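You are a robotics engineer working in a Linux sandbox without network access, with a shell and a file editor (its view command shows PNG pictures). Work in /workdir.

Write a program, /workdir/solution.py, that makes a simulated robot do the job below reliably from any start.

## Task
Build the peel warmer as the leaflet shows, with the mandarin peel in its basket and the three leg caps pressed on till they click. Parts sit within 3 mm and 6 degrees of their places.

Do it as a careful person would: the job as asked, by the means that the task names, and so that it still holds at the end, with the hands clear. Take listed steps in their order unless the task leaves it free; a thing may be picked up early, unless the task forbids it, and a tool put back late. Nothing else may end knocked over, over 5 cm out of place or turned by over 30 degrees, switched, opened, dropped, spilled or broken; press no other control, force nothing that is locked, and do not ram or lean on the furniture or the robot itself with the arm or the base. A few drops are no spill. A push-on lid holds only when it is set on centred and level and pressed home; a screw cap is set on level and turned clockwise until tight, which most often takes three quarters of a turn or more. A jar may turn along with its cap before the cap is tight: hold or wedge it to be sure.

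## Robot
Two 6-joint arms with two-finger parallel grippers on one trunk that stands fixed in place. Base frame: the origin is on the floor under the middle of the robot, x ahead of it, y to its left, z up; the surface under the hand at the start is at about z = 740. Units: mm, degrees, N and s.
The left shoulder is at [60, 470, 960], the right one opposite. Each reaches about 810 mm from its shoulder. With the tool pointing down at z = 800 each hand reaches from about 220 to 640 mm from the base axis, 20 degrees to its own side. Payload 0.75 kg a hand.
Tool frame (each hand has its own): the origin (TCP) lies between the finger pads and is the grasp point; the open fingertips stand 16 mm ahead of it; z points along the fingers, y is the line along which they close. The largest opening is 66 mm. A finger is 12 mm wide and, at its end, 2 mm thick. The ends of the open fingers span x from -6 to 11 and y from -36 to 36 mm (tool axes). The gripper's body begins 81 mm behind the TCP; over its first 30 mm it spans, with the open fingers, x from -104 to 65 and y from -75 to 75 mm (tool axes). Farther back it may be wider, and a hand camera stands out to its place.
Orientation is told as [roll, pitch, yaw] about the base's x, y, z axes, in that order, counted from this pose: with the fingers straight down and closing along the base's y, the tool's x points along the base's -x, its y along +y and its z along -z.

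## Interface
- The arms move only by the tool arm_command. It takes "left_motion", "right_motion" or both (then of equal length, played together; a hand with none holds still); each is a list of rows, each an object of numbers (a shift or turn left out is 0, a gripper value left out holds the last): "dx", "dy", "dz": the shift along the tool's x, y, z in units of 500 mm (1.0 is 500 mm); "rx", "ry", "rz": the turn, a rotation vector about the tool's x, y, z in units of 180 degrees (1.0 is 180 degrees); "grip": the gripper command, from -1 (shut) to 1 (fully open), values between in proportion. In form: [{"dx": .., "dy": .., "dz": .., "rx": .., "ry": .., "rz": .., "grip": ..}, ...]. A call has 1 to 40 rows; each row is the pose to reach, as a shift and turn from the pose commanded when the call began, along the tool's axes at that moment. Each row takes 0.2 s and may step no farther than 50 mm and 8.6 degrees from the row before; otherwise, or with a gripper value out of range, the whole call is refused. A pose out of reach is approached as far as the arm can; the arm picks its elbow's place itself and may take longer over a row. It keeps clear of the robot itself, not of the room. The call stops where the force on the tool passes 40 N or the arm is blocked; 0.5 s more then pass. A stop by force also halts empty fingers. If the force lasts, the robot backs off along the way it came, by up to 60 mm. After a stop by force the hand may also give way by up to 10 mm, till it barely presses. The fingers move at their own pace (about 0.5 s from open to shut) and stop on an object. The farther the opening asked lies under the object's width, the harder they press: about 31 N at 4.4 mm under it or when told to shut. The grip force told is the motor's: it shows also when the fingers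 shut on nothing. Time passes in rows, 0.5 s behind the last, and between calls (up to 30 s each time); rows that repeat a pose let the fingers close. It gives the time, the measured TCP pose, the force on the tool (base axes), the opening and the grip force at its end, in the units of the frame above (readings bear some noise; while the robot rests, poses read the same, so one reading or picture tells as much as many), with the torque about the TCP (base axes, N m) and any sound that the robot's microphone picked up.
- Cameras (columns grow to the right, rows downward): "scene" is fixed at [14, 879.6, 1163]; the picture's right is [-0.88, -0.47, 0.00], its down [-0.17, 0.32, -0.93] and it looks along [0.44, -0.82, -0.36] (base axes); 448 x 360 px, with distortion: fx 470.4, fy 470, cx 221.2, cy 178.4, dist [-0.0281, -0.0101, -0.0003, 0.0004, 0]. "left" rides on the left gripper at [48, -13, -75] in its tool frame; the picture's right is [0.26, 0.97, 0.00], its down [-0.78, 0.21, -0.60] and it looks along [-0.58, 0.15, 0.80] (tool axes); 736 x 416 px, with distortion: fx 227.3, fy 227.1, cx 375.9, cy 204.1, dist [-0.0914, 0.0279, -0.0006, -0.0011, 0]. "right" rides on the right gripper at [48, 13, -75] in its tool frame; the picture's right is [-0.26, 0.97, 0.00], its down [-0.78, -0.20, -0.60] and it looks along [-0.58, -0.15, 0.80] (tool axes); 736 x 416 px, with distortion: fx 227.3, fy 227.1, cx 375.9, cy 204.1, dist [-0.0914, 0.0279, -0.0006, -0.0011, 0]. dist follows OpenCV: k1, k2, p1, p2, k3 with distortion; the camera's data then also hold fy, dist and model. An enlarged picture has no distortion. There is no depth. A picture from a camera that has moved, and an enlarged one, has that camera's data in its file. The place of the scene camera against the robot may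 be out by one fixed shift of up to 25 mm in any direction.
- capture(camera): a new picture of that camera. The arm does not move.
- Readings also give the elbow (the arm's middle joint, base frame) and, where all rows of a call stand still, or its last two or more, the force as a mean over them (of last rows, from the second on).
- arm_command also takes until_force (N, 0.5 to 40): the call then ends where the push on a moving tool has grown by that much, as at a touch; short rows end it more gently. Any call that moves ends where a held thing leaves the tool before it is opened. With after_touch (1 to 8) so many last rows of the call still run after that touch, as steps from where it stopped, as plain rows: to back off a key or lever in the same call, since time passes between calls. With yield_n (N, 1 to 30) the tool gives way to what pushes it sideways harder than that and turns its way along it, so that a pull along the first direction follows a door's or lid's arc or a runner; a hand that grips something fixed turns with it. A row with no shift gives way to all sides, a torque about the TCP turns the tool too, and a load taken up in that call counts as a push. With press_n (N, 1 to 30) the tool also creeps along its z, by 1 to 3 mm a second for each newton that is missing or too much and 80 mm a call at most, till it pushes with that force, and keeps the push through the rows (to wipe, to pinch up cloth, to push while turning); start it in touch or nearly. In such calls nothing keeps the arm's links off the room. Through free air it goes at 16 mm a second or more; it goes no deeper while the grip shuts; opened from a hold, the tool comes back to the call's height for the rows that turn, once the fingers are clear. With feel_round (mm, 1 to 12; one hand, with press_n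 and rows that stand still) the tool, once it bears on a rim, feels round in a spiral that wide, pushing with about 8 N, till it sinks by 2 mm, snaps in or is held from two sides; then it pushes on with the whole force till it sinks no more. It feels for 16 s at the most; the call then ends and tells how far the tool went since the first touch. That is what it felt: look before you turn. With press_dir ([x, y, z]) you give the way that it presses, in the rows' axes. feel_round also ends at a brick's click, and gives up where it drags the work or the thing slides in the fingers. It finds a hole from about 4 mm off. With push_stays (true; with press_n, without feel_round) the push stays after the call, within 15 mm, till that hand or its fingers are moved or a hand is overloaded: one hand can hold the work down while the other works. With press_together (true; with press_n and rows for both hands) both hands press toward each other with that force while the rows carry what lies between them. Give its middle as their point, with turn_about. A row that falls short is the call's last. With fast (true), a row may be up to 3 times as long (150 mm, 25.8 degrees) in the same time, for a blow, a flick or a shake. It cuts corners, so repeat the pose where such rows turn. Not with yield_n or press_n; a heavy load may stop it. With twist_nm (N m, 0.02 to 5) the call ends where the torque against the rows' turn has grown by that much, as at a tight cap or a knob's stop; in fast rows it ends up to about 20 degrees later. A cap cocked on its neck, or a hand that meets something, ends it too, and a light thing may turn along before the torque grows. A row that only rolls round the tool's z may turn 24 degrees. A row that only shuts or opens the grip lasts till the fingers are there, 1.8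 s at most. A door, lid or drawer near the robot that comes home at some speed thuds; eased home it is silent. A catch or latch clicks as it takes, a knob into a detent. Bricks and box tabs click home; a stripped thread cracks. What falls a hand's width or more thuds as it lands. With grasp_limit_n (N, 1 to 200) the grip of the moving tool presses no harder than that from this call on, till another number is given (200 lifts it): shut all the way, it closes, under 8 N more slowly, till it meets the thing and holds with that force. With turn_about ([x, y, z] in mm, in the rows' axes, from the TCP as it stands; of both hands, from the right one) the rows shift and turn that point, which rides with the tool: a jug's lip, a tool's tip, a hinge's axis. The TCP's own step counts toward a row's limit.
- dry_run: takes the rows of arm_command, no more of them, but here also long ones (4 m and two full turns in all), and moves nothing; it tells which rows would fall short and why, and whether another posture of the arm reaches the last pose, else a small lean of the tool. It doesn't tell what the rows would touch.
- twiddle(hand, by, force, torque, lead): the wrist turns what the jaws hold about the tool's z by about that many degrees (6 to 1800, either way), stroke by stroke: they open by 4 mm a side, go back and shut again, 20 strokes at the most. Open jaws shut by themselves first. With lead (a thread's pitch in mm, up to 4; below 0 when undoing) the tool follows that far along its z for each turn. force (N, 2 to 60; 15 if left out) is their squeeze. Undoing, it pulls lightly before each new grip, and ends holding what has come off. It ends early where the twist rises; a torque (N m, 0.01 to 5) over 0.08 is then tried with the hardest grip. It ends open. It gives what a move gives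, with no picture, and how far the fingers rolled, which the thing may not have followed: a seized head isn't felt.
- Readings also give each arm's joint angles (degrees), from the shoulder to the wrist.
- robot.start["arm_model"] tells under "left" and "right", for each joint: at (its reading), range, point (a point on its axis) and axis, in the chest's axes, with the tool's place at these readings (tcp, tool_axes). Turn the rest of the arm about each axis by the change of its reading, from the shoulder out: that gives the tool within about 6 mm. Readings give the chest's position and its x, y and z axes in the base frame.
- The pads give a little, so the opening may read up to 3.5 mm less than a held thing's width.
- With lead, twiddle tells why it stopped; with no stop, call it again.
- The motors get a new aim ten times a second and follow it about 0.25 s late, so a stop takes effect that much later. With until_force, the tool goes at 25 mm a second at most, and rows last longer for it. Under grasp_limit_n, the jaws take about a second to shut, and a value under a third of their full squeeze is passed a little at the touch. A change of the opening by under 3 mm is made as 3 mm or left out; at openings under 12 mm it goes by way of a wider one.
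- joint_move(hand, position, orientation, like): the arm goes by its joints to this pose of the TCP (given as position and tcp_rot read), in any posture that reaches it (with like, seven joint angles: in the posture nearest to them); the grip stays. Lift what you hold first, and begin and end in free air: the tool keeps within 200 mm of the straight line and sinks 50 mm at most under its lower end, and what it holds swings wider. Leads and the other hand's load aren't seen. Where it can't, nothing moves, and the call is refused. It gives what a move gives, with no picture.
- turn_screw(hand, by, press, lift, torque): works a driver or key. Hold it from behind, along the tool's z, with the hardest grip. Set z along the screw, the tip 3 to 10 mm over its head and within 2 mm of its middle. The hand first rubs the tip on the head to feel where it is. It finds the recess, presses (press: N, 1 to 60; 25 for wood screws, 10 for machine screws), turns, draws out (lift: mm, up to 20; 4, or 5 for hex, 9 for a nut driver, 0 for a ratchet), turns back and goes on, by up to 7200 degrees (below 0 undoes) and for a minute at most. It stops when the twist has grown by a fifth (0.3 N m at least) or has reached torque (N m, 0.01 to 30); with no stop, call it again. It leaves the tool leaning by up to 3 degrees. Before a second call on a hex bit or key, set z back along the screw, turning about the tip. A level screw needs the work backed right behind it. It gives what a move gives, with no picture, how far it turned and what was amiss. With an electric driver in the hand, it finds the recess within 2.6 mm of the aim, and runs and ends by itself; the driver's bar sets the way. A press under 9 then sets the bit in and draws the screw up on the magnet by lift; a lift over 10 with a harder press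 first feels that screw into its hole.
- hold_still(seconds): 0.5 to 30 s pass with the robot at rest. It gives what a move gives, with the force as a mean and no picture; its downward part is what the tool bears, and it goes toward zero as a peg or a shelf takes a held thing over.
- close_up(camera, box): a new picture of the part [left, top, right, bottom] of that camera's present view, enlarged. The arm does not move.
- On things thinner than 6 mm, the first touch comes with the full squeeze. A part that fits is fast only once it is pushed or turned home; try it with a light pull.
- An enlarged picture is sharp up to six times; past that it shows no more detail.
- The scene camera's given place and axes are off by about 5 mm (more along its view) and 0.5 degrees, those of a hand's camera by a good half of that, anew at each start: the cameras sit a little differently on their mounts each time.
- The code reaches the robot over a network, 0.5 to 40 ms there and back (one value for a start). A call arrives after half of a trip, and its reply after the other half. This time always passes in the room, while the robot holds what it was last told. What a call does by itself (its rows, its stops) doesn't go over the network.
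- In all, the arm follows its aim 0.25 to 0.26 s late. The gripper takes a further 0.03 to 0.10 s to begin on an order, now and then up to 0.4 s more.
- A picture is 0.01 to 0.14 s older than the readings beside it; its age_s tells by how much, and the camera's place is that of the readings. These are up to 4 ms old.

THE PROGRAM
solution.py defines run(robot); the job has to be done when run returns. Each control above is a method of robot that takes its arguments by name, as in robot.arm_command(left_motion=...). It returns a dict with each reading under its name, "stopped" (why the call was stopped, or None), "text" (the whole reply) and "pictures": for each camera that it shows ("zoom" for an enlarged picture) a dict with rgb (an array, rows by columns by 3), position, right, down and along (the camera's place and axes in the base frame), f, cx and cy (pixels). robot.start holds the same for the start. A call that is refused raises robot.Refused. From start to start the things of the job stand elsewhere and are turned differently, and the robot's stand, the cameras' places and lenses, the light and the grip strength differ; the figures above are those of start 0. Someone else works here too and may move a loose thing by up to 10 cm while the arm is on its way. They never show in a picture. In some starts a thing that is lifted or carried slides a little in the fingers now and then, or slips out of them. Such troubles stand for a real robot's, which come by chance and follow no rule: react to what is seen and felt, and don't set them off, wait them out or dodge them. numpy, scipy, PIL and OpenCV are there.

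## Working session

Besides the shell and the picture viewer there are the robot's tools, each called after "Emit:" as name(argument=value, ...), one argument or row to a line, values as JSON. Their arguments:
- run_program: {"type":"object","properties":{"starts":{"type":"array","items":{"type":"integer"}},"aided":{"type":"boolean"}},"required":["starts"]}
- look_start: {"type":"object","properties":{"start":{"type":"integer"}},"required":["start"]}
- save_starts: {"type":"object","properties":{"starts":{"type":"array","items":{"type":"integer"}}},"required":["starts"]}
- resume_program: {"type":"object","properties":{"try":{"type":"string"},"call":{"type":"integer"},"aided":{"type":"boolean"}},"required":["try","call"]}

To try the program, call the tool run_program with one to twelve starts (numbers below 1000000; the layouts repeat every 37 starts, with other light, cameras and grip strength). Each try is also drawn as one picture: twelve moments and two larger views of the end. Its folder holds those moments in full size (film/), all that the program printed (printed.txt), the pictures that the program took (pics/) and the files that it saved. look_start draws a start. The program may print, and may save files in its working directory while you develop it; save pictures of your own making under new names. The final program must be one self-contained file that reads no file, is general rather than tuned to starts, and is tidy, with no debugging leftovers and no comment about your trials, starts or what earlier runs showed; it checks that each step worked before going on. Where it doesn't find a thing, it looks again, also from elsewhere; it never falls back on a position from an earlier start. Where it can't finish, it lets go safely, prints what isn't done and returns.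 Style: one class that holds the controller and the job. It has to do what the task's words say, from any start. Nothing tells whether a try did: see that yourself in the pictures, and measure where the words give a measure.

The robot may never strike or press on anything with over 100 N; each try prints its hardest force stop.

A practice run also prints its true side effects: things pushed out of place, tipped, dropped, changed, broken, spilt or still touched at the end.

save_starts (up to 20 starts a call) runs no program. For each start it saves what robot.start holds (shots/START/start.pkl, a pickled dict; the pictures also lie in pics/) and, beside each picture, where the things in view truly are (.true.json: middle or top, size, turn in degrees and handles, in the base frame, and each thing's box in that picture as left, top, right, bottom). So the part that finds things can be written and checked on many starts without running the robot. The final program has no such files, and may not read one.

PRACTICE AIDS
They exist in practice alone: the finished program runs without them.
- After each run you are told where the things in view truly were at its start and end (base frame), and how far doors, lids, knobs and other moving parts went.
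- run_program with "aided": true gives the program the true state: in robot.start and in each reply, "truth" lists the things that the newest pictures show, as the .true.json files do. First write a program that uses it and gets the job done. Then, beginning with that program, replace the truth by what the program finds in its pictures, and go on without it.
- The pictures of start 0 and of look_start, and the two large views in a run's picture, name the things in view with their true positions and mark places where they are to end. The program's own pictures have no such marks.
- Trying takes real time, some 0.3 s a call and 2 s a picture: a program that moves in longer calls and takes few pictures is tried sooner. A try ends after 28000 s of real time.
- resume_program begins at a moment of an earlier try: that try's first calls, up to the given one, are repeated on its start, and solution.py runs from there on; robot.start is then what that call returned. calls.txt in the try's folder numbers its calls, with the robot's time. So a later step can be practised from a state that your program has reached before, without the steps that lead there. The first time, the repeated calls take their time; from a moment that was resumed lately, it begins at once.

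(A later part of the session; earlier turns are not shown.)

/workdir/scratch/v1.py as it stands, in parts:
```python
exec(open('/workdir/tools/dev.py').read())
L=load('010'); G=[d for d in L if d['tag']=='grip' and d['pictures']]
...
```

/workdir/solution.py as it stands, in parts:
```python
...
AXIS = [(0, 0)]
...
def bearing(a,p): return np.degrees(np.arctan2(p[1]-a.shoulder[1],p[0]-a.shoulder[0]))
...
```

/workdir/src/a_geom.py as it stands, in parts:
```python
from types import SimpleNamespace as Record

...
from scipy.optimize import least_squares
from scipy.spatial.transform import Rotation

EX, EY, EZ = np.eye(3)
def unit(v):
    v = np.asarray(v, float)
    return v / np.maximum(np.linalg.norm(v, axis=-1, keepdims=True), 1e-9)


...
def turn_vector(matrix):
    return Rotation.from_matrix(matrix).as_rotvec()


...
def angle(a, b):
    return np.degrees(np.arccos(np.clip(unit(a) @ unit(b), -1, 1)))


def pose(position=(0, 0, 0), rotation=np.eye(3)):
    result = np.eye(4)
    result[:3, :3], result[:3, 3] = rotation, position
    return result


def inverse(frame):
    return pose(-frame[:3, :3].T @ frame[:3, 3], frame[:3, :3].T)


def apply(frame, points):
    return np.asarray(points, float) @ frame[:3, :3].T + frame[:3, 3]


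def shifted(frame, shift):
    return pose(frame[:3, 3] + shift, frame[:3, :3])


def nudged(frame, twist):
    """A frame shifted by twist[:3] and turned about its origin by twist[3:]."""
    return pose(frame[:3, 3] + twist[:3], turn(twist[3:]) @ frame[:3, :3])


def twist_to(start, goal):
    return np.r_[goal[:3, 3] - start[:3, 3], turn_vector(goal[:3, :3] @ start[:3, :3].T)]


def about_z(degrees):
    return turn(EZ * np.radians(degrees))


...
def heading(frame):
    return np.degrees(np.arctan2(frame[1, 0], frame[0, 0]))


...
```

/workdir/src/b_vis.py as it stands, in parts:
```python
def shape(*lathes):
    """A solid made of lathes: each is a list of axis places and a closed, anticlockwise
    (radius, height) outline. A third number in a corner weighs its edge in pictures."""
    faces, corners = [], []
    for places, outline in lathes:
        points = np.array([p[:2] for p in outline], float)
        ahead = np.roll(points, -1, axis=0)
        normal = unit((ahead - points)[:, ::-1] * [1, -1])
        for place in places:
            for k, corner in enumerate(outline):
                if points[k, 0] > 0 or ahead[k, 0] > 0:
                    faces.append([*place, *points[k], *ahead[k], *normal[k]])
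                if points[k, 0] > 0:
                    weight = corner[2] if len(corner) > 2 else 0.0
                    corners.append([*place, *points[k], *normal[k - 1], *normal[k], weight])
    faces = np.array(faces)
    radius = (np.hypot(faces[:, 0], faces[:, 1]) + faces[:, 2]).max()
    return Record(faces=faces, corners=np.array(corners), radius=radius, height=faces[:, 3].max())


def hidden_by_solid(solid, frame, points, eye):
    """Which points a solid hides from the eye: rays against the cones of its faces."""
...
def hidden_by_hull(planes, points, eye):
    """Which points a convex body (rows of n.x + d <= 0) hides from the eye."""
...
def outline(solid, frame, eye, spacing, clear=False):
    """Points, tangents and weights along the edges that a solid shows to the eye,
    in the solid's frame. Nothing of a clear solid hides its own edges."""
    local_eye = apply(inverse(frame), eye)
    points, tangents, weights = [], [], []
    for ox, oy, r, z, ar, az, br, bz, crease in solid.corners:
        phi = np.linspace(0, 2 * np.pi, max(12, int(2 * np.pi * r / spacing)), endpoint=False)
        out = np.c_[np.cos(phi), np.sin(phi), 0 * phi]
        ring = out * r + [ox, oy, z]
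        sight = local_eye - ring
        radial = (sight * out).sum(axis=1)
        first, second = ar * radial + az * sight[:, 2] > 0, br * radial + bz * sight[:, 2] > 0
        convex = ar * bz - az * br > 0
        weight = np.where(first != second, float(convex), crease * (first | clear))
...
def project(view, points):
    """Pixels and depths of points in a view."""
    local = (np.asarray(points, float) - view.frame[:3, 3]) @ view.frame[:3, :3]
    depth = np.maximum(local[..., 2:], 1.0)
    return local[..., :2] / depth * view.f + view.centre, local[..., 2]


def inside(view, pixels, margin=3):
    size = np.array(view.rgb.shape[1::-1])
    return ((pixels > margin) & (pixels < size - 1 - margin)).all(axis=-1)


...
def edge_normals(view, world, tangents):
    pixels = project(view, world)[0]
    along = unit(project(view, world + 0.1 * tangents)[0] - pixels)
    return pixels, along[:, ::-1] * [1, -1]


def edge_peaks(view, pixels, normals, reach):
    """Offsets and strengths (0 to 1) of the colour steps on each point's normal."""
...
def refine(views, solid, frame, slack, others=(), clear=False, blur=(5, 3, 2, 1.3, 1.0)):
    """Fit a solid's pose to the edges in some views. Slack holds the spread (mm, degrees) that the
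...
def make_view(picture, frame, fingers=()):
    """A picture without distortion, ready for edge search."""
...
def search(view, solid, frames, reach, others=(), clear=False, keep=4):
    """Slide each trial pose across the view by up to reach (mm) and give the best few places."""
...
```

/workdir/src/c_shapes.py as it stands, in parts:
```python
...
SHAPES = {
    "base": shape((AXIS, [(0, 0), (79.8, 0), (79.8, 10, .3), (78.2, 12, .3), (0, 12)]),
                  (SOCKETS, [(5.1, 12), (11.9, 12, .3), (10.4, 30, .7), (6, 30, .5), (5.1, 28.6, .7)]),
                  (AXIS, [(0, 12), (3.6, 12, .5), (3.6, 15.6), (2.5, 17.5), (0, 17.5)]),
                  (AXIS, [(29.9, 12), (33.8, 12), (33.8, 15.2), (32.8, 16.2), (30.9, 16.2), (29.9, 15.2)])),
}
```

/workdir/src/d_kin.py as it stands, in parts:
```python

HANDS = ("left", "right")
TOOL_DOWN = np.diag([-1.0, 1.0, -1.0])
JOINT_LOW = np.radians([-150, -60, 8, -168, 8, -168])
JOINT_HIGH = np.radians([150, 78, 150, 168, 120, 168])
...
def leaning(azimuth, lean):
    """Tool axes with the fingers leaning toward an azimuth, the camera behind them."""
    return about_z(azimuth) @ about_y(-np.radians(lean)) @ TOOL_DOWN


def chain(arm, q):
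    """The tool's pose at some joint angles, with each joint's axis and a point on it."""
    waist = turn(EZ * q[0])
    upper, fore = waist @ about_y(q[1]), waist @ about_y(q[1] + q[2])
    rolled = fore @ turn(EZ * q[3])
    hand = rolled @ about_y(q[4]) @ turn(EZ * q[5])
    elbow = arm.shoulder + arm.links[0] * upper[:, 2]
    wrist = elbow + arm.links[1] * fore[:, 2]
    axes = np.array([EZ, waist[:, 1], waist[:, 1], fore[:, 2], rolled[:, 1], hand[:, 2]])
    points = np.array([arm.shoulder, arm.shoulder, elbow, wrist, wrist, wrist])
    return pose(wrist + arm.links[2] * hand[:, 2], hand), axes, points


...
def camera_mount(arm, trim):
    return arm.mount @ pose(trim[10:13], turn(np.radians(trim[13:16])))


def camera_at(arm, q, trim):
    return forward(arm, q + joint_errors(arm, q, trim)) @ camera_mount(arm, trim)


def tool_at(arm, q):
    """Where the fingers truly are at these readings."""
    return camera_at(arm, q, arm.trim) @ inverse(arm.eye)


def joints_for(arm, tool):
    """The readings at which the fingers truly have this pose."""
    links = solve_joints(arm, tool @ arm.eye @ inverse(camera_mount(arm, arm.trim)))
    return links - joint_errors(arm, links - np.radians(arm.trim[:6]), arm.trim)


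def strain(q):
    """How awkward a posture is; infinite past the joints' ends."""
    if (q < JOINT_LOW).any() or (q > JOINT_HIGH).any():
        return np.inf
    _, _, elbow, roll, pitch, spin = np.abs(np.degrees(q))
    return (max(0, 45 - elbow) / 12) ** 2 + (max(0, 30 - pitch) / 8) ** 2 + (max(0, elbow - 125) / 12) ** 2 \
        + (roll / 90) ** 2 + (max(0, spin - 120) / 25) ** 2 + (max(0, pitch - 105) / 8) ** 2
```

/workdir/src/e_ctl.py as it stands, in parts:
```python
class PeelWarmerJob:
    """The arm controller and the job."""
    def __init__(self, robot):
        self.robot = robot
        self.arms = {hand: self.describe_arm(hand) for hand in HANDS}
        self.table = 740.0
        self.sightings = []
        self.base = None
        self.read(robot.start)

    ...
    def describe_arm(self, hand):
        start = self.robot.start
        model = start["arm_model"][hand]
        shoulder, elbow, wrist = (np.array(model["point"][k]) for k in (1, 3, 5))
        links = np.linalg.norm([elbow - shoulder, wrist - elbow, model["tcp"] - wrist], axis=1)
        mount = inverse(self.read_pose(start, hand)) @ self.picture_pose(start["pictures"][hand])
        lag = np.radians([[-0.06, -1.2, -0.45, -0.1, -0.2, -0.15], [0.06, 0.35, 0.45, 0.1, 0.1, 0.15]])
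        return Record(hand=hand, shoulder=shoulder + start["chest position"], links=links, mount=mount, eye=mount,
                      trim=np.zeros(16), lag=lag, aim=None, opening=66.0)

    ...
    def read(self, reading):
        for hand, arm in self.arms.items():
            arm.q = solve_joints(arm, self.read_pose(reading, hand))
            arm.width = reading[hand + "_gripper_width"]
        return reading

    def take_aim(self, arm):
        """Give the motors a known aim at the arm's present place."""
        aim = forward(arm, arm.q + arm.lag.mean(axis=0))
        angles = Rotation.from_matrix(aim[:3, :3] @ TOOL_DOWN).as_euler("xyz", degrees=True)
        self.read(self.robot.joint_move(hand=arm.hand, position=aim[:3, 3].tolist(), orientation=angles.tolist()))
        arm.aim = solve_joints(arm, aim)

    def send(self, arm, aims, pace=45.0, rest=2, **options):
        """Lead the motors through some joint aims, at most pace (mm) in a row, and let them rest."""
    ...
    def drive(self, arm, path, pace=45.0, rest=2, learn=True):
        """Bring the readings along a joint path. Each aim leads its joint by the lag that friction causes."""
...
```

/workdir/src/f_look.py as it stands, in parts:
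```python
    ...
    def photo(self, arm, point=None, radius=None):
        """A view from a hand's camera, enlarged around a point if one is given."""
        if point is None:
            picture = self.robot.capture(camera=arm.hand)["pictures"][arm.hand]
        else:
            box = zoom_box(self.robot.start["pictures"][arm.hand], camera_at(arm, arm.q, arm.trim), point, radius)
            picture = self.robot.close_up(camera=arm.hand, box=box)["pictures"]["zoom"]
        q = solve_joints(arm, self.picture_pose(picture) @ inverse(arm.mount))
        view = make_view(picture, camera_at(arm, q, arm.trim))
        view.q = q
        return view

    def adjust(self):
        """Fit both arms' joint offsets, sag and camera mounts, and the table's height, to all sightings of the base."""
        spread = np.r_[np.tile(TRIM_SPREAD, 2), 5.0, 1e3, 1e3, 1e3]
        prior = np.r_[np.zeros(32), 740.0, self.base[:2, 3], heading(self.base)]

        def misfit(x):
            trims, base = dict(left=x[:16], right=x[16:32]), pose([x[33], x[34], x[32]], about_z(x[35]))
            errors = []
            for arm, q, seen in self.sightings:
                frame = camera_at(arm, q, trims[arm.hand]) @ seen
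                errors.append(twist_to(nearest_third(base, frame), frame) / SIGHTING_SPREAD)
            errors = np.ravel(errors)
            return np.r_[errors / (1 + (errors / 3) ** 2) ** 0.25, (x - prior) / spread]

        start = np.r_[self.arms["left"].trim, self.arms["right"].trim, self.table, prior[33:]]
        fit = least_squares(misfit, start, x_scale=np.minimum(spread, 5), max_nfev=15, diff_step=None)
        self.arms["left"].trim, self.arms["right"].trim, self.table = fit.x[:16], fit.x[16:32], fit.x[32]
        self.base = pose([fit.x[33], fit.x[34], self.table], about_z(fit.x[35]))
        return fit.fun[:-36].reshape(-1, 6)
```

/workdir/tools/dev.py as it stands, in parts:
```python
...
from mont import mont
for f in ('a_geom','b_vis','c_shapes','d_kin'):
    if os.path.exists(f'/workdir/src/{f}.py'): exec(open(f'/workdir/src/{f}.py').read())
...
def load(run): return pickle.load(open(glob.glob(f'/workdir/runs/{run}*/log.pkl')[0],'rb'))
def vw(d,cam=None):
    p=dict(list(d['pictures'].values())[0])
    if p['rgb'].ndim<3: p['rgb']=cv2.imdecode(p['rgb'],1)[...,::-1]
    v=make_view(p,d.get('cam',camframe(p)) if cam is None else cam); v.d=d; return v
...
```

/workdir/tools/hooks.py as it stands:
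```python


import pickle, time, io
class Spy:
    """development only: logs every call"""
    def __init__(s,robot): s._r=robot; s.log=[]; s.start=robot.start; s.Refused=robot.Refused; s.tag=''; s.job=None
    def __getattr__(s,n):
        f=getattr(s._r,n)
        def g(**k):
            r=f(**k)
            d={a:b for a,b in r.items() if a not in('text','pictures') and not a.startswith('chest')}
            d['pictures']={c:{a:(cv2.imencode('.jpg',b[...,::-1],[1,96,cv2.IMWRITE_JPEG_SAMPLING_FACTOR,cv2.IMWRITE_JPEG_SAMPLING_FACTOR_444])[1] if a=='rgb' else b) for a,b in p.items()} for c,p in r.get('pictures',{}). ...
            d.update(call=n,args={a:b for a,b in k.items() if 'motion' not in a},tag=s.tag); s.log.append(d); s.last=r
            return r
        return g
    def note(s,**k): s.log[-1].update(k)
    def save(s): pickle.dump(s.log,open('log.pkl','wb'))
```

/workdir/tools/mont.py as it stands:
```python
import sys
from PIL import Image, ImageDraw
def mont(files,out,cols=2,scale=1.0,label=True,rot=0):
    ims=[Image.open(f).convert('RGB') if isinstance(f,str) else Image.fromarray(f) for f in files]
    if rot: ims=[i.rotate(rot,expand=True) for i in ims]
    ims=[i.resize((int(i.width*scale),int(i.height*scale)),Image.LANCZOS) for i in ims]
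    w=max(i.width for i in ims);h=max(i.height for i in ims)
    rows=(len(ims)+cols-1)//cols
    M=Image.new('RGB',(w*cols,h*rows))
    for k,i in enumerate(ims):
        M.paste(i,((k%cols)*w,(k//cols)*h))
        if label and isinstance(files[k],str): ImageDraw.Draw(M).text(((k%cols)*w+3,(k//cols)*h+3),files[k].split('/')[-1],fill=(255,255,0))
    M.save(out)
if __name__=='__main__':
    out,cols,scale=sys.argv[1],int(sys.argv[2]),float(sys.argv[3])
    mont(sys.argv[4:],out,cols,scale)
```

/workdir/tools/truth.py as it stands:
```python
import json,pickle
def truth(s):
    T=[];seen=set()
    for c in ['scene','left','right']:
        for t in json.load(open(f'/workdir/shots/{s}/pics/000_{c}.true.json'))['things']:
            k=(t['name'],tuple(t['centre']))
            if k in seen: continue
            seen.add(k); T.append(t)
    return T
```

View /workdir/scratch/a.png

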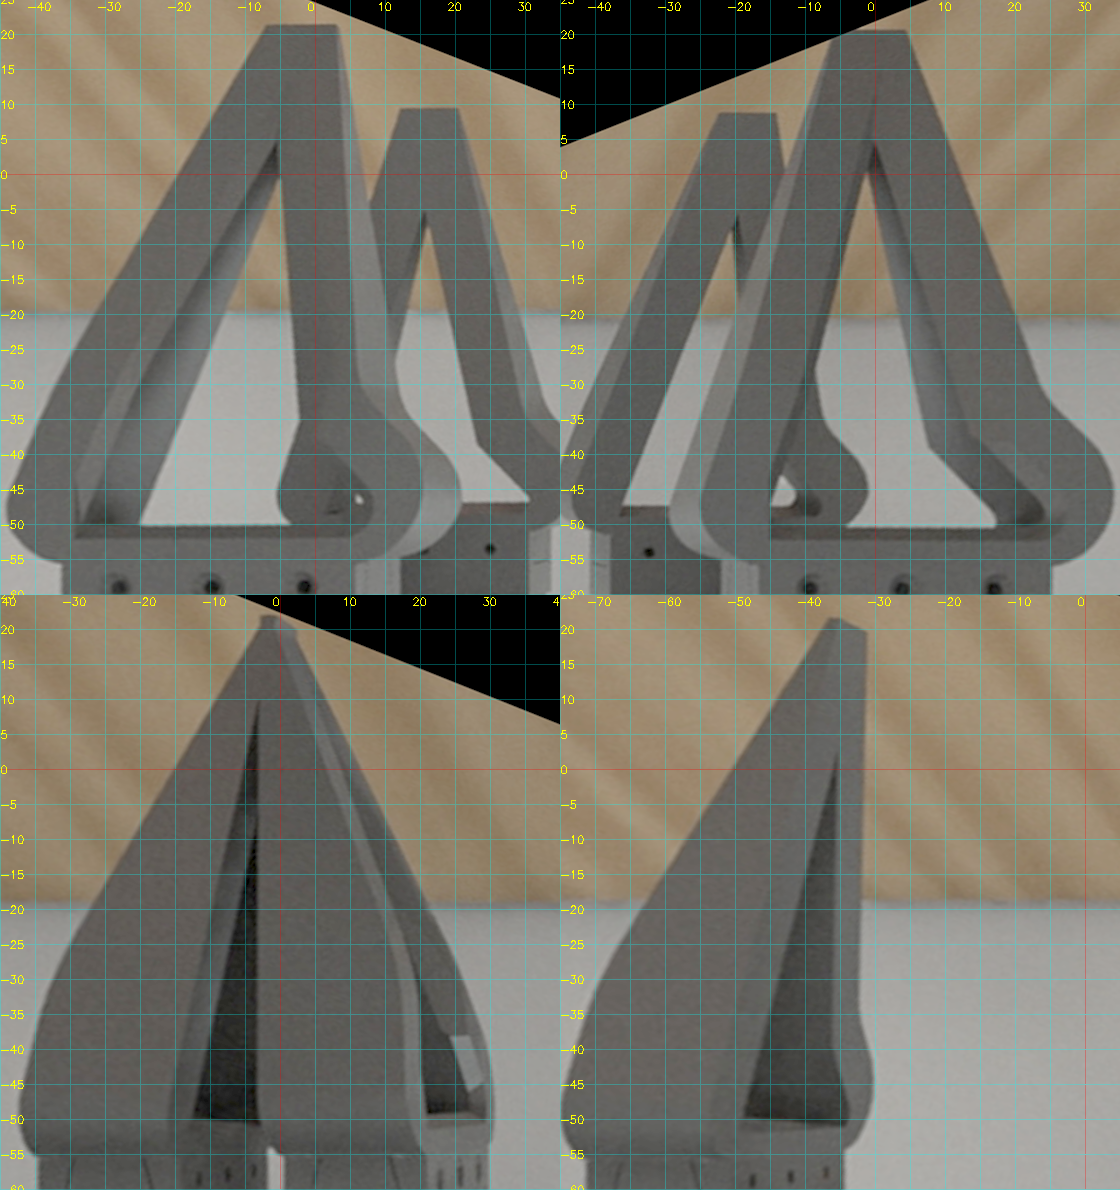

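```bash
cd /workdir && cat > scratch/g1.py <<'E'
exec(open('/workdir/tools/dev.py').read())
from scipy.spatial import ConvexHull
L=load('010'); G=[d for d in L if d['tag']=='own' and d['pictures']]
V=[vw(d) for d in G]
for v in V: v.frame=inverse(v.d['tool'])@v.frame; v.f0=v.frame.copy()
Z=[v for v in V if 'zoom' in v.d['pictures']]
obs={1:{(-1,0):(203,78),(-1,1):(195,128),(-1,2):(156,172),(1,0):(517,158),(1,1):(493,210),(1,2):(534,259)},
3:{(-1,0):(312,106),(-1,2):(281,203),(1,0):(418,133),(1,1):(398,188),(1,2):(424,235)},
6:{(-1,0):(222,172),(-1,1):(245,223),(-1,2):(205,272),(1,0):(526,97),(1,1):(533,156),(1,2):(572,191)},
8:{(-1,0):(319,149),(-1,1):(337,202),(-1,2):(312,249),(1,0):(420,123),(1,2):(451,215)}}
def res(x):
    o=[]
    for i,ob in obs.items():
        v=Z[i]; v.frame=shifted(v.f0,x[:3] if i<5 else x[3:6])
        for (s,k),p in ob.items():
            y=s*(v.d['op']/2+x[9]); P=[(x[6],y,16),(-x[6],y,16),(x[7],y+s*x[10],x[8])][k]; o+=list(project(v,P)[0]-p)
    return np.array(o)
f=least_squares(res,[0]*6+[5,0,0,0,0]); print(f.x,np.abs(f.fun).max(),f.fun.std())
e0=f.x[:6]
names='w,t,xc,yc,xd,yd,xe,ze,xf,xg,g,k'.split(',')
def verts(p):
    w,t,xc,yc,xd,yd,xe,ze,xf,xg,g,k=p[:12]
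    W=dict(A=(w,0,16),B=(-w,0,16),a=(w,t,16),b=(-w,t,16),C=(xc,0,-30),c=(xc,yc,-30),D=(xd,0,-45),d=(xd,yd,-45),E=(xe,0,ze),F=(xf,0,-35),G=(xg,0,-45))
    return {n:np.array([x,y+g+k*(16-z)/60,z]) for n,(x,y,z) in W.items()}
SEG=['AB','Aa','AC','ac','BD','EF','EG','ab','bd']
def pts(p,op,eye=None):
    W=verts(p); P=[];T=[];hull=[]
    for s in(-1,1):
        w={k:(v+[0,op/2,0])*[1,s,1] for k,v in W.items()}
        if eye is not None:
            hull.append(ConvexHull([w[k] for k in 'ABabCcDd']).equations+[0,0,0,.1])
            hull.append(ConvexHull([(x,s*(y+op/2),z) for x,z in((12,-35),(21,-42),(24,-55),(0,-55)) for y in(3,29)]).equations)
        for a,b in SEG:
            n=dict(Aa=2,AB=8,ab=8).get(a+b,30); t=(np.arange(n)[:,None]+.5)/n
            P.append(w[a]+t*(w[b]-w[a])); T.append(np.tile(unit(w[b]-w[a]),(n,1)))
    P=np.concatenate(P);T=np.concatenate(T)
    vis=None if eye is None else ~np.any([hidden_by_hull(h,P,eye) for h in hull],0)
    return P,T,vis
x=np.r_[f.x[6],1.5,12.2,19,-26.6,27,f.x[7],f.x[8],4,-19,f.x[9],f.x[10]*60/(16-f.x[8]),e0,np.zeros(6),np.zeros(10)]; x0=x.copy()
sig=np.r_[.5,.5,.7,3,.7,3,[2]*6,[5]*6,[.005]*6,[.3]*10]
def fr(v,x): k=0 if v.d['h']=='left' else 3; return nudged(v.f0,np.r_[x[12+k:15+k],x[18+k:21+k]])
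for s in (14,10,7,5,3,2,1.5,1,1,1):
    D=[]
    for i,v in enumerate(V):
        v.frame=fr(v,x); P,T,vis=pts(x,v.d['op']+x[24+i//2],v.frame[:3,3]); vis&=inside(v,project(v,P)[0])
        px,nr=edge_normals(v,P[vis],T[vis]); off,st=edge_peaks(v,px,nr,int(2.5*s+2)); m=st*np.exp(-.5*(off/s)**2); tot=m.sum(1)
        D.append((v,vis,px+nr*((m*off).sum(1)/(tot+1e-9))[:,None],nr,np.sqrt(tot/(tot+.25))))
    def res(x):
        o=[(x-x0)/sig]
        for i,(v,vis,q,nr,w) in enumerate(D):
            v.frame=fr(v,x); o.append(((project(v,pts(x,v.d['op']+x[24+i//2])[0][vis])[0]-q)*nr).sum(1)*w/s/2)
        return np.concatenate(o)
    x=least_squares(res,x,max_nfev=3,x_scale=sig).x
print(dict(zip(names,x.round(2).tolist())));print(fr(V[0],x)[:3,3],fr(V[-1],x)[:3,3],np.degrees(x[18:24]),x[24:34])
ims=[]
for i in(2,3,12,17):
    v=V[i];v.frame=fr(v,x); P,T,vis=pts(x,v.d['op']+x[24+i//2],v.frame[:3,3]); im=np.ascontiguousarray((255*np.clip(v.rgb/130,0,1)**.8).astype(np.uint8))
    for u in project(v,P[vis])[0]: cv2.circle(im,(int(u[0]*16),int(u[1]*16)),16,(0,255,0),-1,cv2.LINE_AA,4)
    ims.append(im)
mont(ims,'scratch/a.png',2)
E
time python3 scratch/g1.py
```

```text
[-3.28  2.17 -2.07  0.42 -1.4  -3.81  4.74 -1.72 -1.27 -0.    1.86] 10.037104729791025 1.897878187843911
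{'w': 4.9, 't': 1.59, 'xc': 13.59, 'yc': 17.67, 'xd': -27.24, 'yd': 27.0, 'xe': -1.28, 'ze': -1.12, 'xf': 5.14, 'xg': -17.35, 'g': -0.72, 'k': 6.13}
[ 42.67 -10.46 -73.96] [ 47.05  11.05 -76.56] [ 0.4   0.06 -0.12 -0.31  0.46 -0.14] [-0.43  0.01  0.39  0.84 -0.84 -0.43  0.01  0.38  0.85 -0.79]
real	0m9.118s
user	0m11.291s
sys	0m0.140s
```

View /workdir/scratch/a.png

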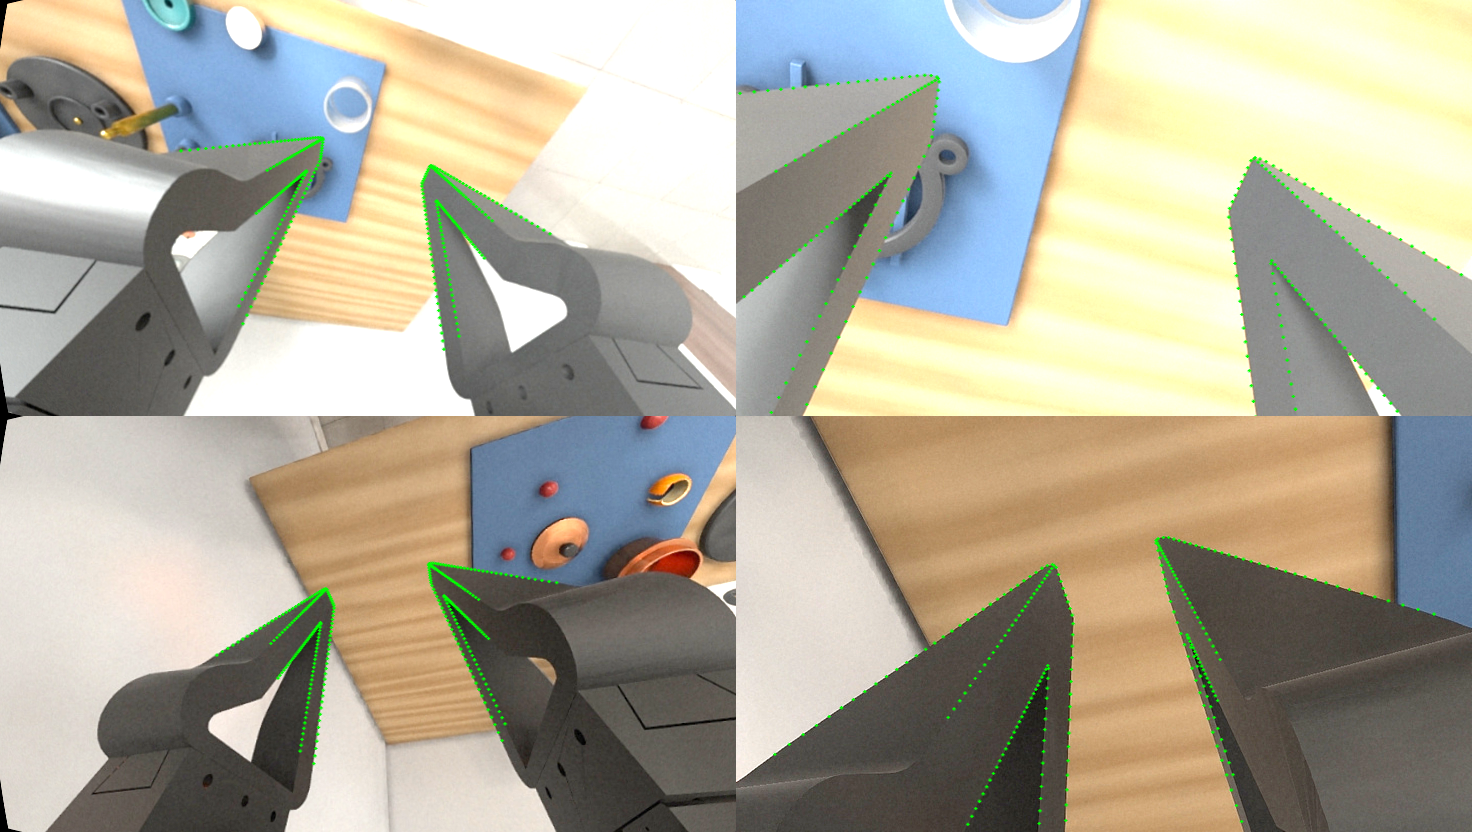

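```bash
cd /workdir && cat > scratch/v1.py <<'E'
import sys;sys.path.insert(0,'tools')
from truth import truth
import numpy as np
for s in range(0,37):
    T=truth(s); b=[t for t in T if 'base' in t['name']]
    o=f"{s} B{[int(x) for x in b[0]['centre'][:2]]} {b[0]['yaw']:.0f}" if b else f'{s} -'
    for t in T:
        if 'leaflet' in t['name'] or 'board' in t['name']: o+=f" | {t['name'][-5:]} {[int(x) for x in t['centre'][:2]]} {t['yaw']:.0f}"
    o+=' L'+str([[int(x) for x in t['centre'][:2]] for t in T if t['name']=='brass leg'][::2])
    print(o.replace(', ',','))
print({t['name'] for s in range(37) for t in truth(s)})
E
python3 scratch/v1.py
```

```text
0 B[476,67] -89 | board [435,-200] -90 L[[415,215],[545,215]]
1 B[500,65] -92 | board [485,-200] -90 L[[465,226],[595,230]]
2 B[535,-35] -90 | board [461,272] -92 L[[437,158],[567,154]]
3 B[454,60] -86 | board [480,-215] -92 L[[465,215],[595,215]]
4 B[535,15] -90 | board [476,-270] -93 L[[465,177],[595,184]]
5 B[485,65] -90 | board [435,-200] -90 L[[415,215],[545,215]]
6 B[436,24] 92 | board [435,280] -90 L[[415,165],[545,165]]
7 B[448,71] 3 | board [441,-188] -91 L[[415,215],[545,215]]
8 B[410,-40] -95 | board [385,-300] -90 L[[367,113],[497,118]]
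9 B[476,11] -83 | board [435,280] -90 L[[415,165],[545,165]]
10 B[499,71] -90 | board [419,329] -89 L[[401,214],[531,216]]
11 B[497,17] -97 | board [442,-248] -89 L[[412,170],[542,177]]
12 B[482,60] -92 | board [435,330] -90 | board [435,-201] -91 L[[415,215],[545,215]]
13 B[511,-29] -88 | board [479,243] -94 L[[452,130],[581,121]]
14 B[509,15] -87 | board [484,-247] -92 L[[465,165],[595,165]]
15 B[485,13] -94 | board [423,-287] -95 L[[415,165],[545,165]]
16 B[471,11] -91 | board [431,283] -90 L[[412,168],[542,168]]
17 B[535,-35] -90 | board [485,-300] -91 L[[467,137],[597,142]]
18 B[461,61] -95 | board [430,-228] -93 L[[414,234],[544,234]]
19 B[485,-85] -90 | board [435,-350] -90 L[[413,61],[543,58]]
20 B[547,23] -93 | board [485,280] -90 L[[465,165],[595,165]]
21 B[545,19] 3 | board [485,-250] -90 L[[465,165],[595,165]]
22 B[476,3] -90 | board [443,281] -90 L[[423,166],[553,166]]
23 B[588,-37] -97 | board [535,-300] -90 L[[515,115],[645,115]]
24 B[471,60] -96 | board [438,-204] -89 L[[415,215],[545,215]]
25 B[412,25] 95 | board [435,-250] -90 L[[415,165],[545,165]]
26 B[466,64] 96 | board [481,-217] -93 L[[465,215],[595,215]]
27 B[535,15] -90 | board [485,-250] -90 L[[455,162],[585,167]]
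28 B[508,-24] -90 | board [485,230] -90 L[[465,115],[595,115]]
29 B[528,-87] -84 | board [485,-350] -90 L[[465,78],[595,75]]
30 B[466,72] 0 | board [440,-187] -91 L[[407,232],[537,229]]
31 B[492,12] -88 | board [429,295] -95 L[[399,182],[529,171]]
32 B[427,60] -178 | board [439,322] -90 L[[420,207],[550,208]]
33 B[478,-34] -98 | board [435,-300] -90 L[[412,128],[542,126]]
34 B[552,-28] -92 | board [490,-284] -90 L[[470,181],[600,186]]
35 B[525,65] -3 | board [485,-200] -90 L[[461,224],[591,228]]
36 B[484,16] -89 | board [435,-250] -90 L[[419,161],[549,164]]
{'mandarin peel', 'steeping basket', 'peel warmer base', 'leg cap', 'peel warmer parts board', 'tealight', 'glass chimney', 'pot ring', 'copper pot', 'copper lid', 'brass leg', 'tealight holder'}
```

```bash
cd /workdir && cat > src/d_grip.py <<'E'


def finger_section(z, x_low, x_high, thickness):
    """Corners of a finger's cross-section, with y counted outward from the pad at the tip. The pads toe in."""
    inner = 0.102 * (16 - z)
    return [(x, y, z) for x in (x_low, x_high) for y in (inner, inner + thickness)]


def block(x, y, z):
    return [(a, b, c) for a in x for b in y for c in z]


def cloud(corners, spacing):
    """Points over the outside of a body between two four-cornered sections."""
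    first, second = np.reshape(corners, (2, 2, 2, 3)).astype(float)
    counts = [int(np.ceil(np.linalg.norm(d, axis=-1).max() / spacing)) + 1
              for d in (second - first, np.r_[first[1] - first[0], second[1] - second[0]], second[:, 1] - second[:, 0])]
    u, v, w = (g.reshape(-1, 1) for g in np.meshgrid(*(np.linspace(0, 1, n) for n in counts)))
    box = first[..., None, :] * (1 - u) + second[..., None, :] * u
    side = box[0] * (1 - v) + box[1] * v
    points = (side[0] * (1 - w) + side[1] * w)[(np.c_[u, v, w] % 1 == 0).any(axis=1)]
    return np.c_[points, np.full(len(points), 0.3 * spacing)]


TIP, KNUCKLE = finger_section(16, -4.9, 4.9, 1.6), finger_section(-5, -12.6, 8.9, 9.2)
WAIST, BULGE = finger_section(-33, -22.8, 14.2, 19), finger_section(-44, -27, 22, 23.5)
ROOT, SLIDER = finger_section(-56, -28, 22, 25), finger_section(-76, -23, 16, 23)
FINGER = np.r_[cloud(TIP + KNUCKLE, 3) - [0, 0, 0, 0.9], cloud(KNUCKLE + WAIST, 7), cloud(BULGE + SLIDER, 14)]
BODY = np.concatenate([cloud(block(*box), 16) for box in (
    ((-23, 18), (-78, 78), (-76, -105)), ((22, 60), (-22, 22), (-70, -92)), ((-104, -30), (-26, 26), (-90, -130)),
    ((-26, 26), (-26, 26), (-110, -230)))])


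def tip_offset(opening):
    return max(0.0, 0.4875 * opening - 0.1)


def both_fingers(points, opening):
    outward = np.array(points, float)
    outward[:, 1] += tip_offset(opening)
    mirrored = outward.copy()
    mirrored[:, 1] *= -1
    return outward, mirrored


def finger_hulls(tool, opening, margin=1.0):
    """The fingers as convex bodies that hide things from the hand's camera."""
    return [ConvexHull(apply(tool, corners)).equations - [0, 0, 0, margin]
            for piece in (TIP + WAIST, WAIST + BULGE + ROOT + SLIDER) for corners in both_fingers(piece, opening)]


def finger_wire(opening, eye):
    """The straight edges of both fingers that the hand's camera sees."""
    apex, fork = (-1.3, 1.75, -1.1), [(5.1, 5.2, -35), (-17.4, 6.2, -45)]
    ends = [(TIP[0], TIP[2]), (TIP[0], WAIST[0]), (TIP[2], WAIST[2]), (TIP[3], WAIST[3]), (apex, fork[0]), (apex, fork[1])]
    points, tangents = [], []
    for a, b in np.array(ends, float):
        steps = np.arange(0.5, np.linalg.norm(b - a), 0.8)[:, None]
        for side, sign in zip(both_fingers(a + steps * unit(b - a), opening), (1, -1)):
            points.append(side)
            tangents.append(np.tile(unit(b - a) * [1, sign, 1], (len(side), 1)))
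    points, tangents = np.concatenate(points), np.concatenate(tangents)
    seen = ~np.any([hidden_by_hull(hull, points, eye) for hull in finger_hulls(np.eye(4), opening, -0.15)], axis=0)
    return Record(wire=(points[seen], tangents[seen], np.ones(seen.sum())), radius=25.0, height=20.0)


def distance_to(solid, frame, points):
    """Signed distances from points to a solid."""
    local = apply(inverse(frame), points)
    ox, oy, r0, z0, r1, z1 = solid.faces.T[:6]
    dr, dz = r1 - r0, z1 - z0
    u, w = np.hypot(local[:, :1] - ox, local[:, 1:2] - oy) - r0, local[:, 2:] - z0
    along = np.clip((u * dr + w * dz) / (dr * dr + dz * dz), 0, 1)
    distance = np.hypot(u - along * dr, w - along * dz).min(axis=1)
    beneath = ((u >= 0) != (u >= dr)) & ((u * dz - w * dr) * dr > 0)
    return np.where((beneath * np.sign(dr)).sum(axis=1) < 0, -distance, distance)
E
python3 - <<'E'
s=open('/workdir/src/a_geom.py').read()
s=s.replace("from scipy.spatial.transform","from scipy.spatial import ConvexHull\nfrom scipy.spatial.transform")
open('/workdir/src/a_geom.py','w').write(s)
s=open('/workdir/src/b_vis.py').read()
s=s.replace('''    local_eye = apply(inverse(frame), eye)
    points, tangents, weights = [], [], []
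''','''    if solid.wire:
        return solid.wire
    local_eye = apply(inverse(frame), eye)
    points, tangents, weights = [], [], []
''')
s=s.replace("radius=radius, height=faces[:, 3].max())","wire=None, radius=radius, height=faces[:, 3].max())")
open('/workdir/src/b_vis.py','w').write(s)
s=open('/workdir/tools/dev.py').read()
s=s.replace("'d_kin')","'d_grip','d_kin')")
open('/workdir/tools/dev.py','w').write(s)
E
cat > scratch/v1.py <<'E'
exec(open('/workdir/tools/dev.py').read())
print(len(FINGER),len(BODY)); print(distance_to(SHAPES['base'],np.eye(4),[[0,0,5],[50,10,20],[62,0,20],[70,0,20],[90,0,5]]))
L=load('010'); G=[d for d in L if d['tag']=='own' and d['pictures']]
ims=[]
for d in G:
    if d['op'] not in(48,33): continue
    v=vw(d); v.frame=inverse(d['tool'])@v.frame; t=time.time()
    W=finger_wire(d['op'],v.frame[:3,3]); T=search(v,W,[pose((0,0,k)) for k in(-4,0,4)],12,keep=1)[0]
    r=refine([v],W,T,(5,.5),blur=(8,5,3,2,1.3,1)); print(d['h'],d['op'],v.f,(inverse(r.frame)@v.frame)[:3,3],np.degrees(turn_vector(r.frame[:3,:3])),r.found,time.time()-t)
    im=v.rgb.copy(); u,w=np.meshgrid(np.arange(0,736,6),np.arange(0,416,6)); P=apply(v.frame,np.c_[(np.c_[u.ravel(),w.ravel()]-v.centre)/v.f,np.ones(u.size)]*300)
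    hid=np.any([hidden_by_hull(h,P,v.frame[:3,3]) for h in finger_hulls(r.frame,d['op'])],0)
    for a,b in zip(u.ravel()[hid],w.ravel()[hid]): cv2.circle(im,(int(a),int(b)),1,(0,255,0),-1)
    ims.append(im)
mont([ims[0],ims[6]],'scratch/a.png',2)
E
python3 scratch/v1.py
```

```text
464 416
[-5.    4.37  5.1  -2.9  10.2 ]
left 48 227.3 [ 42.68 -10.6  -73.6 ] [-0.21  0.07  0.14] 0.7695626539418065 0.11203575134277344
left 48 664.9 [ 42.76 -10.47 -73.99] [-0.44 -0.01  0.15] 0.7922723341876804 0.05243873596191406
left 33 227.3 [ 42.68 -10.42 -73.7 ] [-0.28  0.01  0.04] 0.7505270970523821 0.07878613471984863
left 33 664.9 [ 42.78 -10.3  -73.93] [-0.45 -0.02 -0.01] 0.8050554450959756 0.05396413803100586
right 48 227.3 [ 47.21  11.25 -76.14] [ 0.22 -0.16  0.12] 0.7811738342116952 0.09190607070922852
right 48 676.8 [ 47.18  10.89 -76.64] [ 0.42 -0.4   0.16] 0.7258816230726733 0.05042743682861328
right 33 227.3 [ 47.19  11.38 -76.05] [ 0.16 -0.19  0.08] 0.7934092098183233 0.08187985420227051
right 33 676.8 [ 47.21  10.93 -76.45] [ 0.34 -0.36  0.23] 0.7322678076685825 0.06274867057800293
```

View /workdir/scratch/a.png

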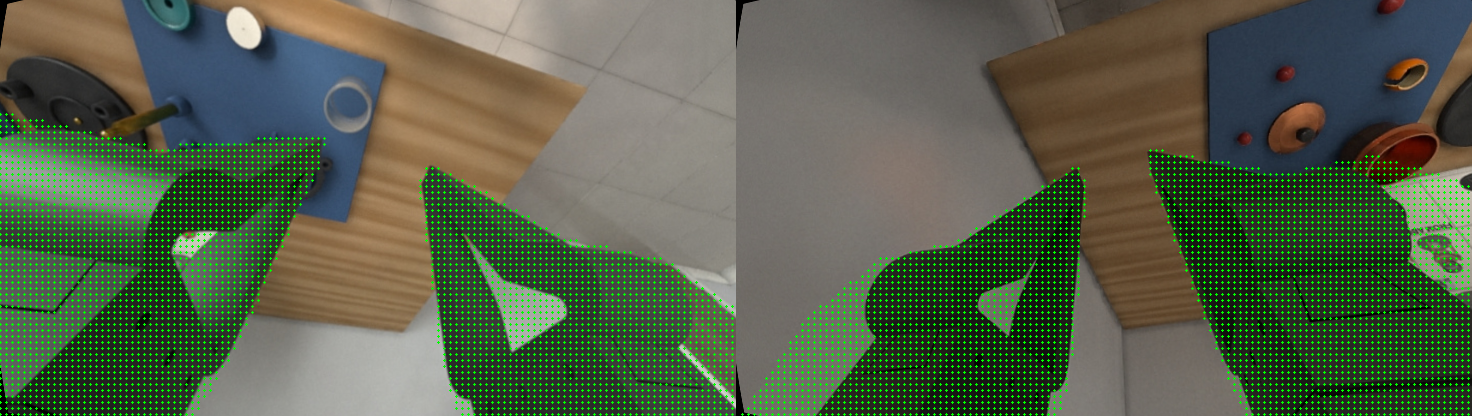

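```bash
cd /workdir && cat > src/f_plan.py <<'E'

    # ---- Paths

    def clearance(self, arm, tool, opening=None, skip=(), held=None):
        """The least distance from the hand, and from what it holds, to the table and the things on it."""
        opening = arm.opening if opening is None else opening
        points = np.concatenate([*both_fingers(FINGER, opening), BODY])
        if held is not None:
            points = np.r_[points, np.c_[apply(held.grip, held.solid.hull), np.zeros(len(held.solid.hull))]]
        points, margins = apply(tool, points[:, :3]), points[:, 3]
        height = points[:, 2] - self.table
        least = min((height - self.floor(points) - margins).min(),
                    (self.back_wall + 0.6 * height - points[:, 0] - margins).min())
        for thing in self.things:
            if thing.frame is None or thing is held or any(thing is other for other in skip):
                continue
            local = apply(inverse(thing.frame), points)
            rough = np.maximum(np.hypot(local[:, 0], local[:, 1]) - thing.solid.radius, local[:, 2] - thing.solid.height)
            near = rough - margins < min(least, 30)
            if near.any():
                least = min(least, (distance_to(thing.solid, thing.frame, points[near]) - margins[near]).min())
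        return min(least, 30.0)

    def floor(self, points):
        return BOARD

    def raised(self, arm, q, height):
        """The posture with the tool at least this high, drawn in toward the shoulder as far as that needs."""
        tool = tool_at(arm, q)
        if tool[2, 3] >= height:
            return q
        tool[2, 3] = height
        inward = unit((arm.shoulder - tool[:3, 3] + 200 * tool[:3, 2]) * [1, 1, 0])
        for distance in range(0, 200, 10):
            lifted = joints_for(arm, shifted(tool, distance * inward))
            if lifted[2] > min(q[2], np.radians(25)):
                break
        return np.clip(lifted, JOINT_LOW, JOINT_HIGH)

    def route(self, arm, goal):
        """Joint waypoints to a posture: up, across and down, as low as leaves room."""
        def room(q):
            return self.clearance(arm, tool_at(arm, q), held=arm.held)

        def least(a, b):
            count = int(np.abs(b - a).max() / np.radians(4)) + 2
            return min(room(a + (b - a) * k / count) for k in range(1, count))

        wanted, best = min(20, room(arm.q) + 12, room(goal) + 12), (-np.inf, None)
        for height in (0, *self.table + np.arange(60, 380, 40)):
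            up, over = self.raised(arm, arm.q, height), self.raised(arm, goal, height)
            if height and up is arm.q and over is goal:
                continue
            gap = least(up, over)
            path = [q for q in (up, over) if q is not arm.q and q is not goal] + [goal]
            if gap >= wanted:
                return path
            best = max(best, (gap, path), key=lambda option: option[0])
        return best[1]

    def travel(self, arm, tool, rest=3):
        path = self.route(arm, joints_for(arm, tool))
        return self.drive(arm, path, 32 if arm.held else 45, rest)

    def slide(self, arm, tool, pace=20.0, rest=1):
        """Move the fingers along a straight line to a pose."""
        start = tool_at(arm, arm.q)
        twist = twist_to(start, tool)
        count = int(np.linalg.norm(twist[:3]) / 20) + 1
        return self.drive(arm, [joints_for(arm, nudged(start, twist * k / count)) for k in range(1, count + 1)], pace, rest)

    def park(self, arm):
        self.travel(arm, pose([arm.shoulder[0] + 230, arm.shoulder[1], self.table + 300], TOOL_DOWN), rest=0)

    def viewpoints(self, arm, point, distances, turns=range(-90, 91, 15), leans=range(0, 61, 10), spins=(0,)):
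        """Reachable poses from which the hand's camera sees a point clear of the fingers."""
        ray = arm.eye[:3, :3] @ unit([0, -0.5, 1])
        for distance, yaw, lean, spin in product(distances, turns, leans, spins):
            rotation = leaning(bearing(arm, point) + yaw, lean) @ about_z(spin)
            tool = pose(point - rotation @ (distance * ray + arm.eye[:3, 3]), rotation)
            q = joints_for(arm, tool)
            if strain(q) < 8:
                yield Record(tool=tool, q=q, sight=rotation @ ray, distance=distance, strain=strain(q))

    def safest(self, arm, options, cost, room=20):
        """Of the options that leave the hand enough room, the one of least cost."""
        return next((o for o in sorted(options, key=cost) if self.clearance(arm, o.tool, held=arm.held) >= room), None)
E
python3 - <<'E'
s=open('/workdir/src/a_geom.py').read()
s=s.replace("from types","from itertools import product\nfrom types")
open('/workdir/src/a_geom.py','w').write(s)
s=open('/workdir/src/d_kin.py').read()
s=s.replace('''def chain(''','''def bearing(arm, point):
    return np.degrees(np.arctan2(point[1] - arm.shoulder[1], point[0] - arm.shoulder[0]))


def chain(''').replace('HANDS = (','BOARD = 8.0\nHANDS = (')
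open('/workdir/src/d_kin.py','w').write(s)
s=open('/workdir/src/b_vis.py').read()
s=s.replace('''    return Record(faces=faces, corners=np.array(corners), wire=None,''','''    hull = [(x + r * np.cos(a), y + r * np.sin(a), z) for x, y, r, z, *_ in corners for a in np.arange(0, 6.2, 0.39)]
    return Record(faces=faces, corners=np.array(corners), hull=np.array(hull), wire=None,''').replace("wire=None, radius","wire=None,\n                  radius")
open('/workdir/src/b_vis.py','w').write(s)
s=open('/workdir/src/e_ctl.py').read()
s=s.replace("        self.base = None\n","        self.back_wall = np.inf\n        self.base = Record(kind='base', solid=SHAPES['base'], frame=None)\n        self.things = [self.base]\n").replace("opening=66.0)","opening=66.0, held=None)")
open('/workdir/src/e_ctl.py','w').write(s)
s=open('/workdir/src/f_look.py').read()
s=s.replace("self.base[:2, 3], heading(self.base)","self.base.frame[:2, 3], heading(self.base.frame)").replace("self.base = pose","self.base.frame = pose").replace(", diff_step=None","")
s=s.replace('''        view = make_view(picture, camera_at(arm, q, arm.trim))
''','''        view = make_view(picture, camera_at(arm, q, arm.trim), finger_hulls(tool_at(arm, q), arm.width))
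''')
s+='''
    def find_fingers(self, arm):
        """Measure where the camera sits against its own fingers."""
        view = self.photo(arm, apply(tool_at(arm, arm.q), 5 * EZ), 32)
        view.frame, view.fingers = arm.eye, ()
        wire = finger_wire(arm.opening, arm.eye[:3, 3])
        trials = search(view, wire, [pose(depth * EZ) for depth in (-5, 0, 5)], 13, keep=3)
        fit = max((refine([view], wire, trial, (5, 0.5), blur=WIDE_BLUR) for trial in trials), key=lambda f: f.found)
        if fit.found > 0.55:
            arm.eye = inverse(fit.frame) @ arm.eye
        return fit.found > 0.55
'''
open('/workdir/src/f_look.py','w').write(s)
s=open('/workdir/src/b_vis.py').read()
s="\n\nWIDE_BLUR = (8, 5, 3, 2, 1.3, 1.0)\n"+s
open('/workdir/src/b_vis.py','w').write(s)
s=open('/workdir/tools/hooks.py').read()
s=s.replace("s.log.append(d); s.last=r","s.log.append(d); s.last=r")
s+='''
def spy(robot):
    r=Spy(robot); j=PeelWarmerJob(r); photo,send=j.photo,j.send
    def ph(arm,*a,**k):
        v=photo(arm,*a,**k); r.note(h=arm.hand,cam=v.frame.copy(),tool=tool_at(arm,v.q),q=v.q,op=arm.width,table=j.table,
            things=[(t.kind,None if t.frame is None else t.frame.copy()) for t in j.things],held=arm.held and (arm.held.kind,arm.held.grip.copy())); return v
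    def se(arm,*a,**k):
        q0=arm.q; o=send(arm,*a,**k); r.note(h=arm.hand,aim=arm.aim,q=arm.q,q0=q0,tool=tool_at(arm,arm.q),lag=arm.lag.copy(),goal=getattr(arm,'goal',None)); return o
    j.photo,j.send=ph,se
    return r,j
'''
open('/workdir/tools/hooks.py','w').write(s)
E
cat > scratch/x2.py <<'E'
def locate(v,S,T,reach,yaws=(0,),ks=(0,)):
    eye=v.frame[:3,3]
    c=search(v,S,[shifted(T@pose(rotation=about_z(y)),(T[:3,3]-eye)*k) for k in ks for y in yaws],reach,keep=2)
    return max((refine([v],S,x,(20,10),blur=WIDE_BLUR) for x in c),key=lambda r:r.found)
def calib(r,j):
    t=[t for t in r.start['truth'] if t['name']=='peel warmer base'][0]
    j.base.frame=pose([*t['centre'][:2],740],about_z(t['yaw']+90))
    for h in HANDS:
        a=j.arms[h]; j.take_aim(a); a.opening=40
    for h in HANDS: j.park(j.arms[h])
    for h in HANDS:
        a=j.arms[h]; done=[]
        for n in range(7):
            c=apply(j.base.frame,[0,0,12])
            O=[o for o in j.viewpoints(a,c,(340,) if n==0 else (230,280,340),range(-40,41,20),range(10,51,10),(-50,0,50)) if o.tool[2,3]>(950 if n<2 else 890) and o.strain<2.5]
            o=j.safest(a,O,lambda o:o.strain+(o.sight[2] if n==0 else -min(np.linalg.norm(np.degrees(o.q-q)*[2,2,1,1,1,.4]) for q in done)/10))
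            done.append(o.q); j.travel(a,o.tool); r.tag='cal'
            if n==0: assert j.find_fingers(a); a.opening=0; j.send(a,[a.aim],rest=4)
            v=j.photo(a,c,160 if n==0 else 110)
            f=locate(v,SHAPES['base'],j.base.frame,70 if n==0 else 30,(0,),(-.1,-.05,0,.05,.1) if n==0 else (-.03,0,.03))
            if f.found>.45: j.sightings.append((a,v.q,inverse(v.frame)@f.frame)); e=j.adjust()
            r.note(found=f.found,fit=f.frame)
        j.park(a)
    r.tag=''
    print('cal',np.round(j.base.frame[:3,3],1),round(heading(j.base.frame),1),'rms',np.round(np.sqrt((e**2).mean(0)),1),len(j.sightings))
    for h in HANDS: print(np.round(j.arms[h].trim,1).tolist(),j.arms[h].eye[:3,3].round(1),camera_mount(j.arms[h],j.arms[h].trim)[:3,3].round(1))
    r.note(trims={h:j.arms[h].trim for h in HANDS},eyes={h:j.arms[h].eye for h in HANDS},sightings=[(a.hand,q,z) for a,q,z in j.sightings])
def addtruth(r,j):
    off=j.base.frame[:3,3]-[*[t for t in r.start['truth'] if t['name']=='peel warmer base'][0]['centre'][:2],740]
    for t in r.start['truth']:
        n=t['name']
        if 'board' in n or 'base' in n or 'leaflet' in n: continue
        R,H=max(t['size'][:2])/2,t['size'][2]
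        j.things.append(Record(kind=n,solid=shape((AXIS,[(0,0),(R,0),(R,H),(0,H)])),frame=pose(np.array(t['centre'])-H/2*EZ+off)))
    j.back_wall=j.base.frame[0,3]+110
E
cat > scratch/x3.py <<'E'
def run(robot):
    r,j=spy(robot)
    try:
        calib(r,j); addtruth(r,j); seen=set()
        for t in j.things[1:]:
            if t.kind in seen and 'cap' not in t.kind: continue
            seen.add(t.kind); c=apply(t.frame,EZ*t.solid.height/2); a=j.arms['left' if c[1]>50 else 'right']; R=np.hypot(t.solid.radius,t.solid.height/2)
            if a.hand=='right' and tool_at(j.arms['left'],j.arms['left'].q)[2,3]<1000: j.park(j.arms['left'])
            O=list(j.viewpoints(a,c,[max(125,4*R),max(170,4.5*R),max(230,5*R)],range(-120,121,15),range(0,81,10))); done=[]
            for el in ((70,55,35) if 'cap' in t.kind else (75,65,55,40,10)):
                def cost(o):
                    eye=c-o.sight*o.distance; P=apply(t.frame,t.solid.hull[::3])
                    hid=np.any([hidden_by_solid(u.solid,u.frame,P,eye) for u in j.things if u is not t and np.linalg.norm(u.frame[:3,3]-c)<250],0).mean()
                    return abs(angle(o.sight,-EZ)-el)/4+o.distance/40+o.strain*.3+20*hid+sum(max(0,40-angle(o.sight*[1,1,0],s*[1,1,0]))/15 for s in done)
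                o=j.safest(a,[o for o in O if abs(angle(o.sight,-EZ)-el)<22],cost,18)
                if o is None: continue
                done.append(o.sight); j.travel(a,o.tool); r.tag=t.kind; j.photo(a,c,R*1.1+10); r.note(guess=t.frame)
        r.tag=''
        for h in HANDS: j.park(j.arms[h])
    finally: r.save()
E
tools/mk.sh scratch/x2.py scratch/x3.py; python3 -m pyflakes solution.py 2>/dev/null | head
```

```text
(no output)
```

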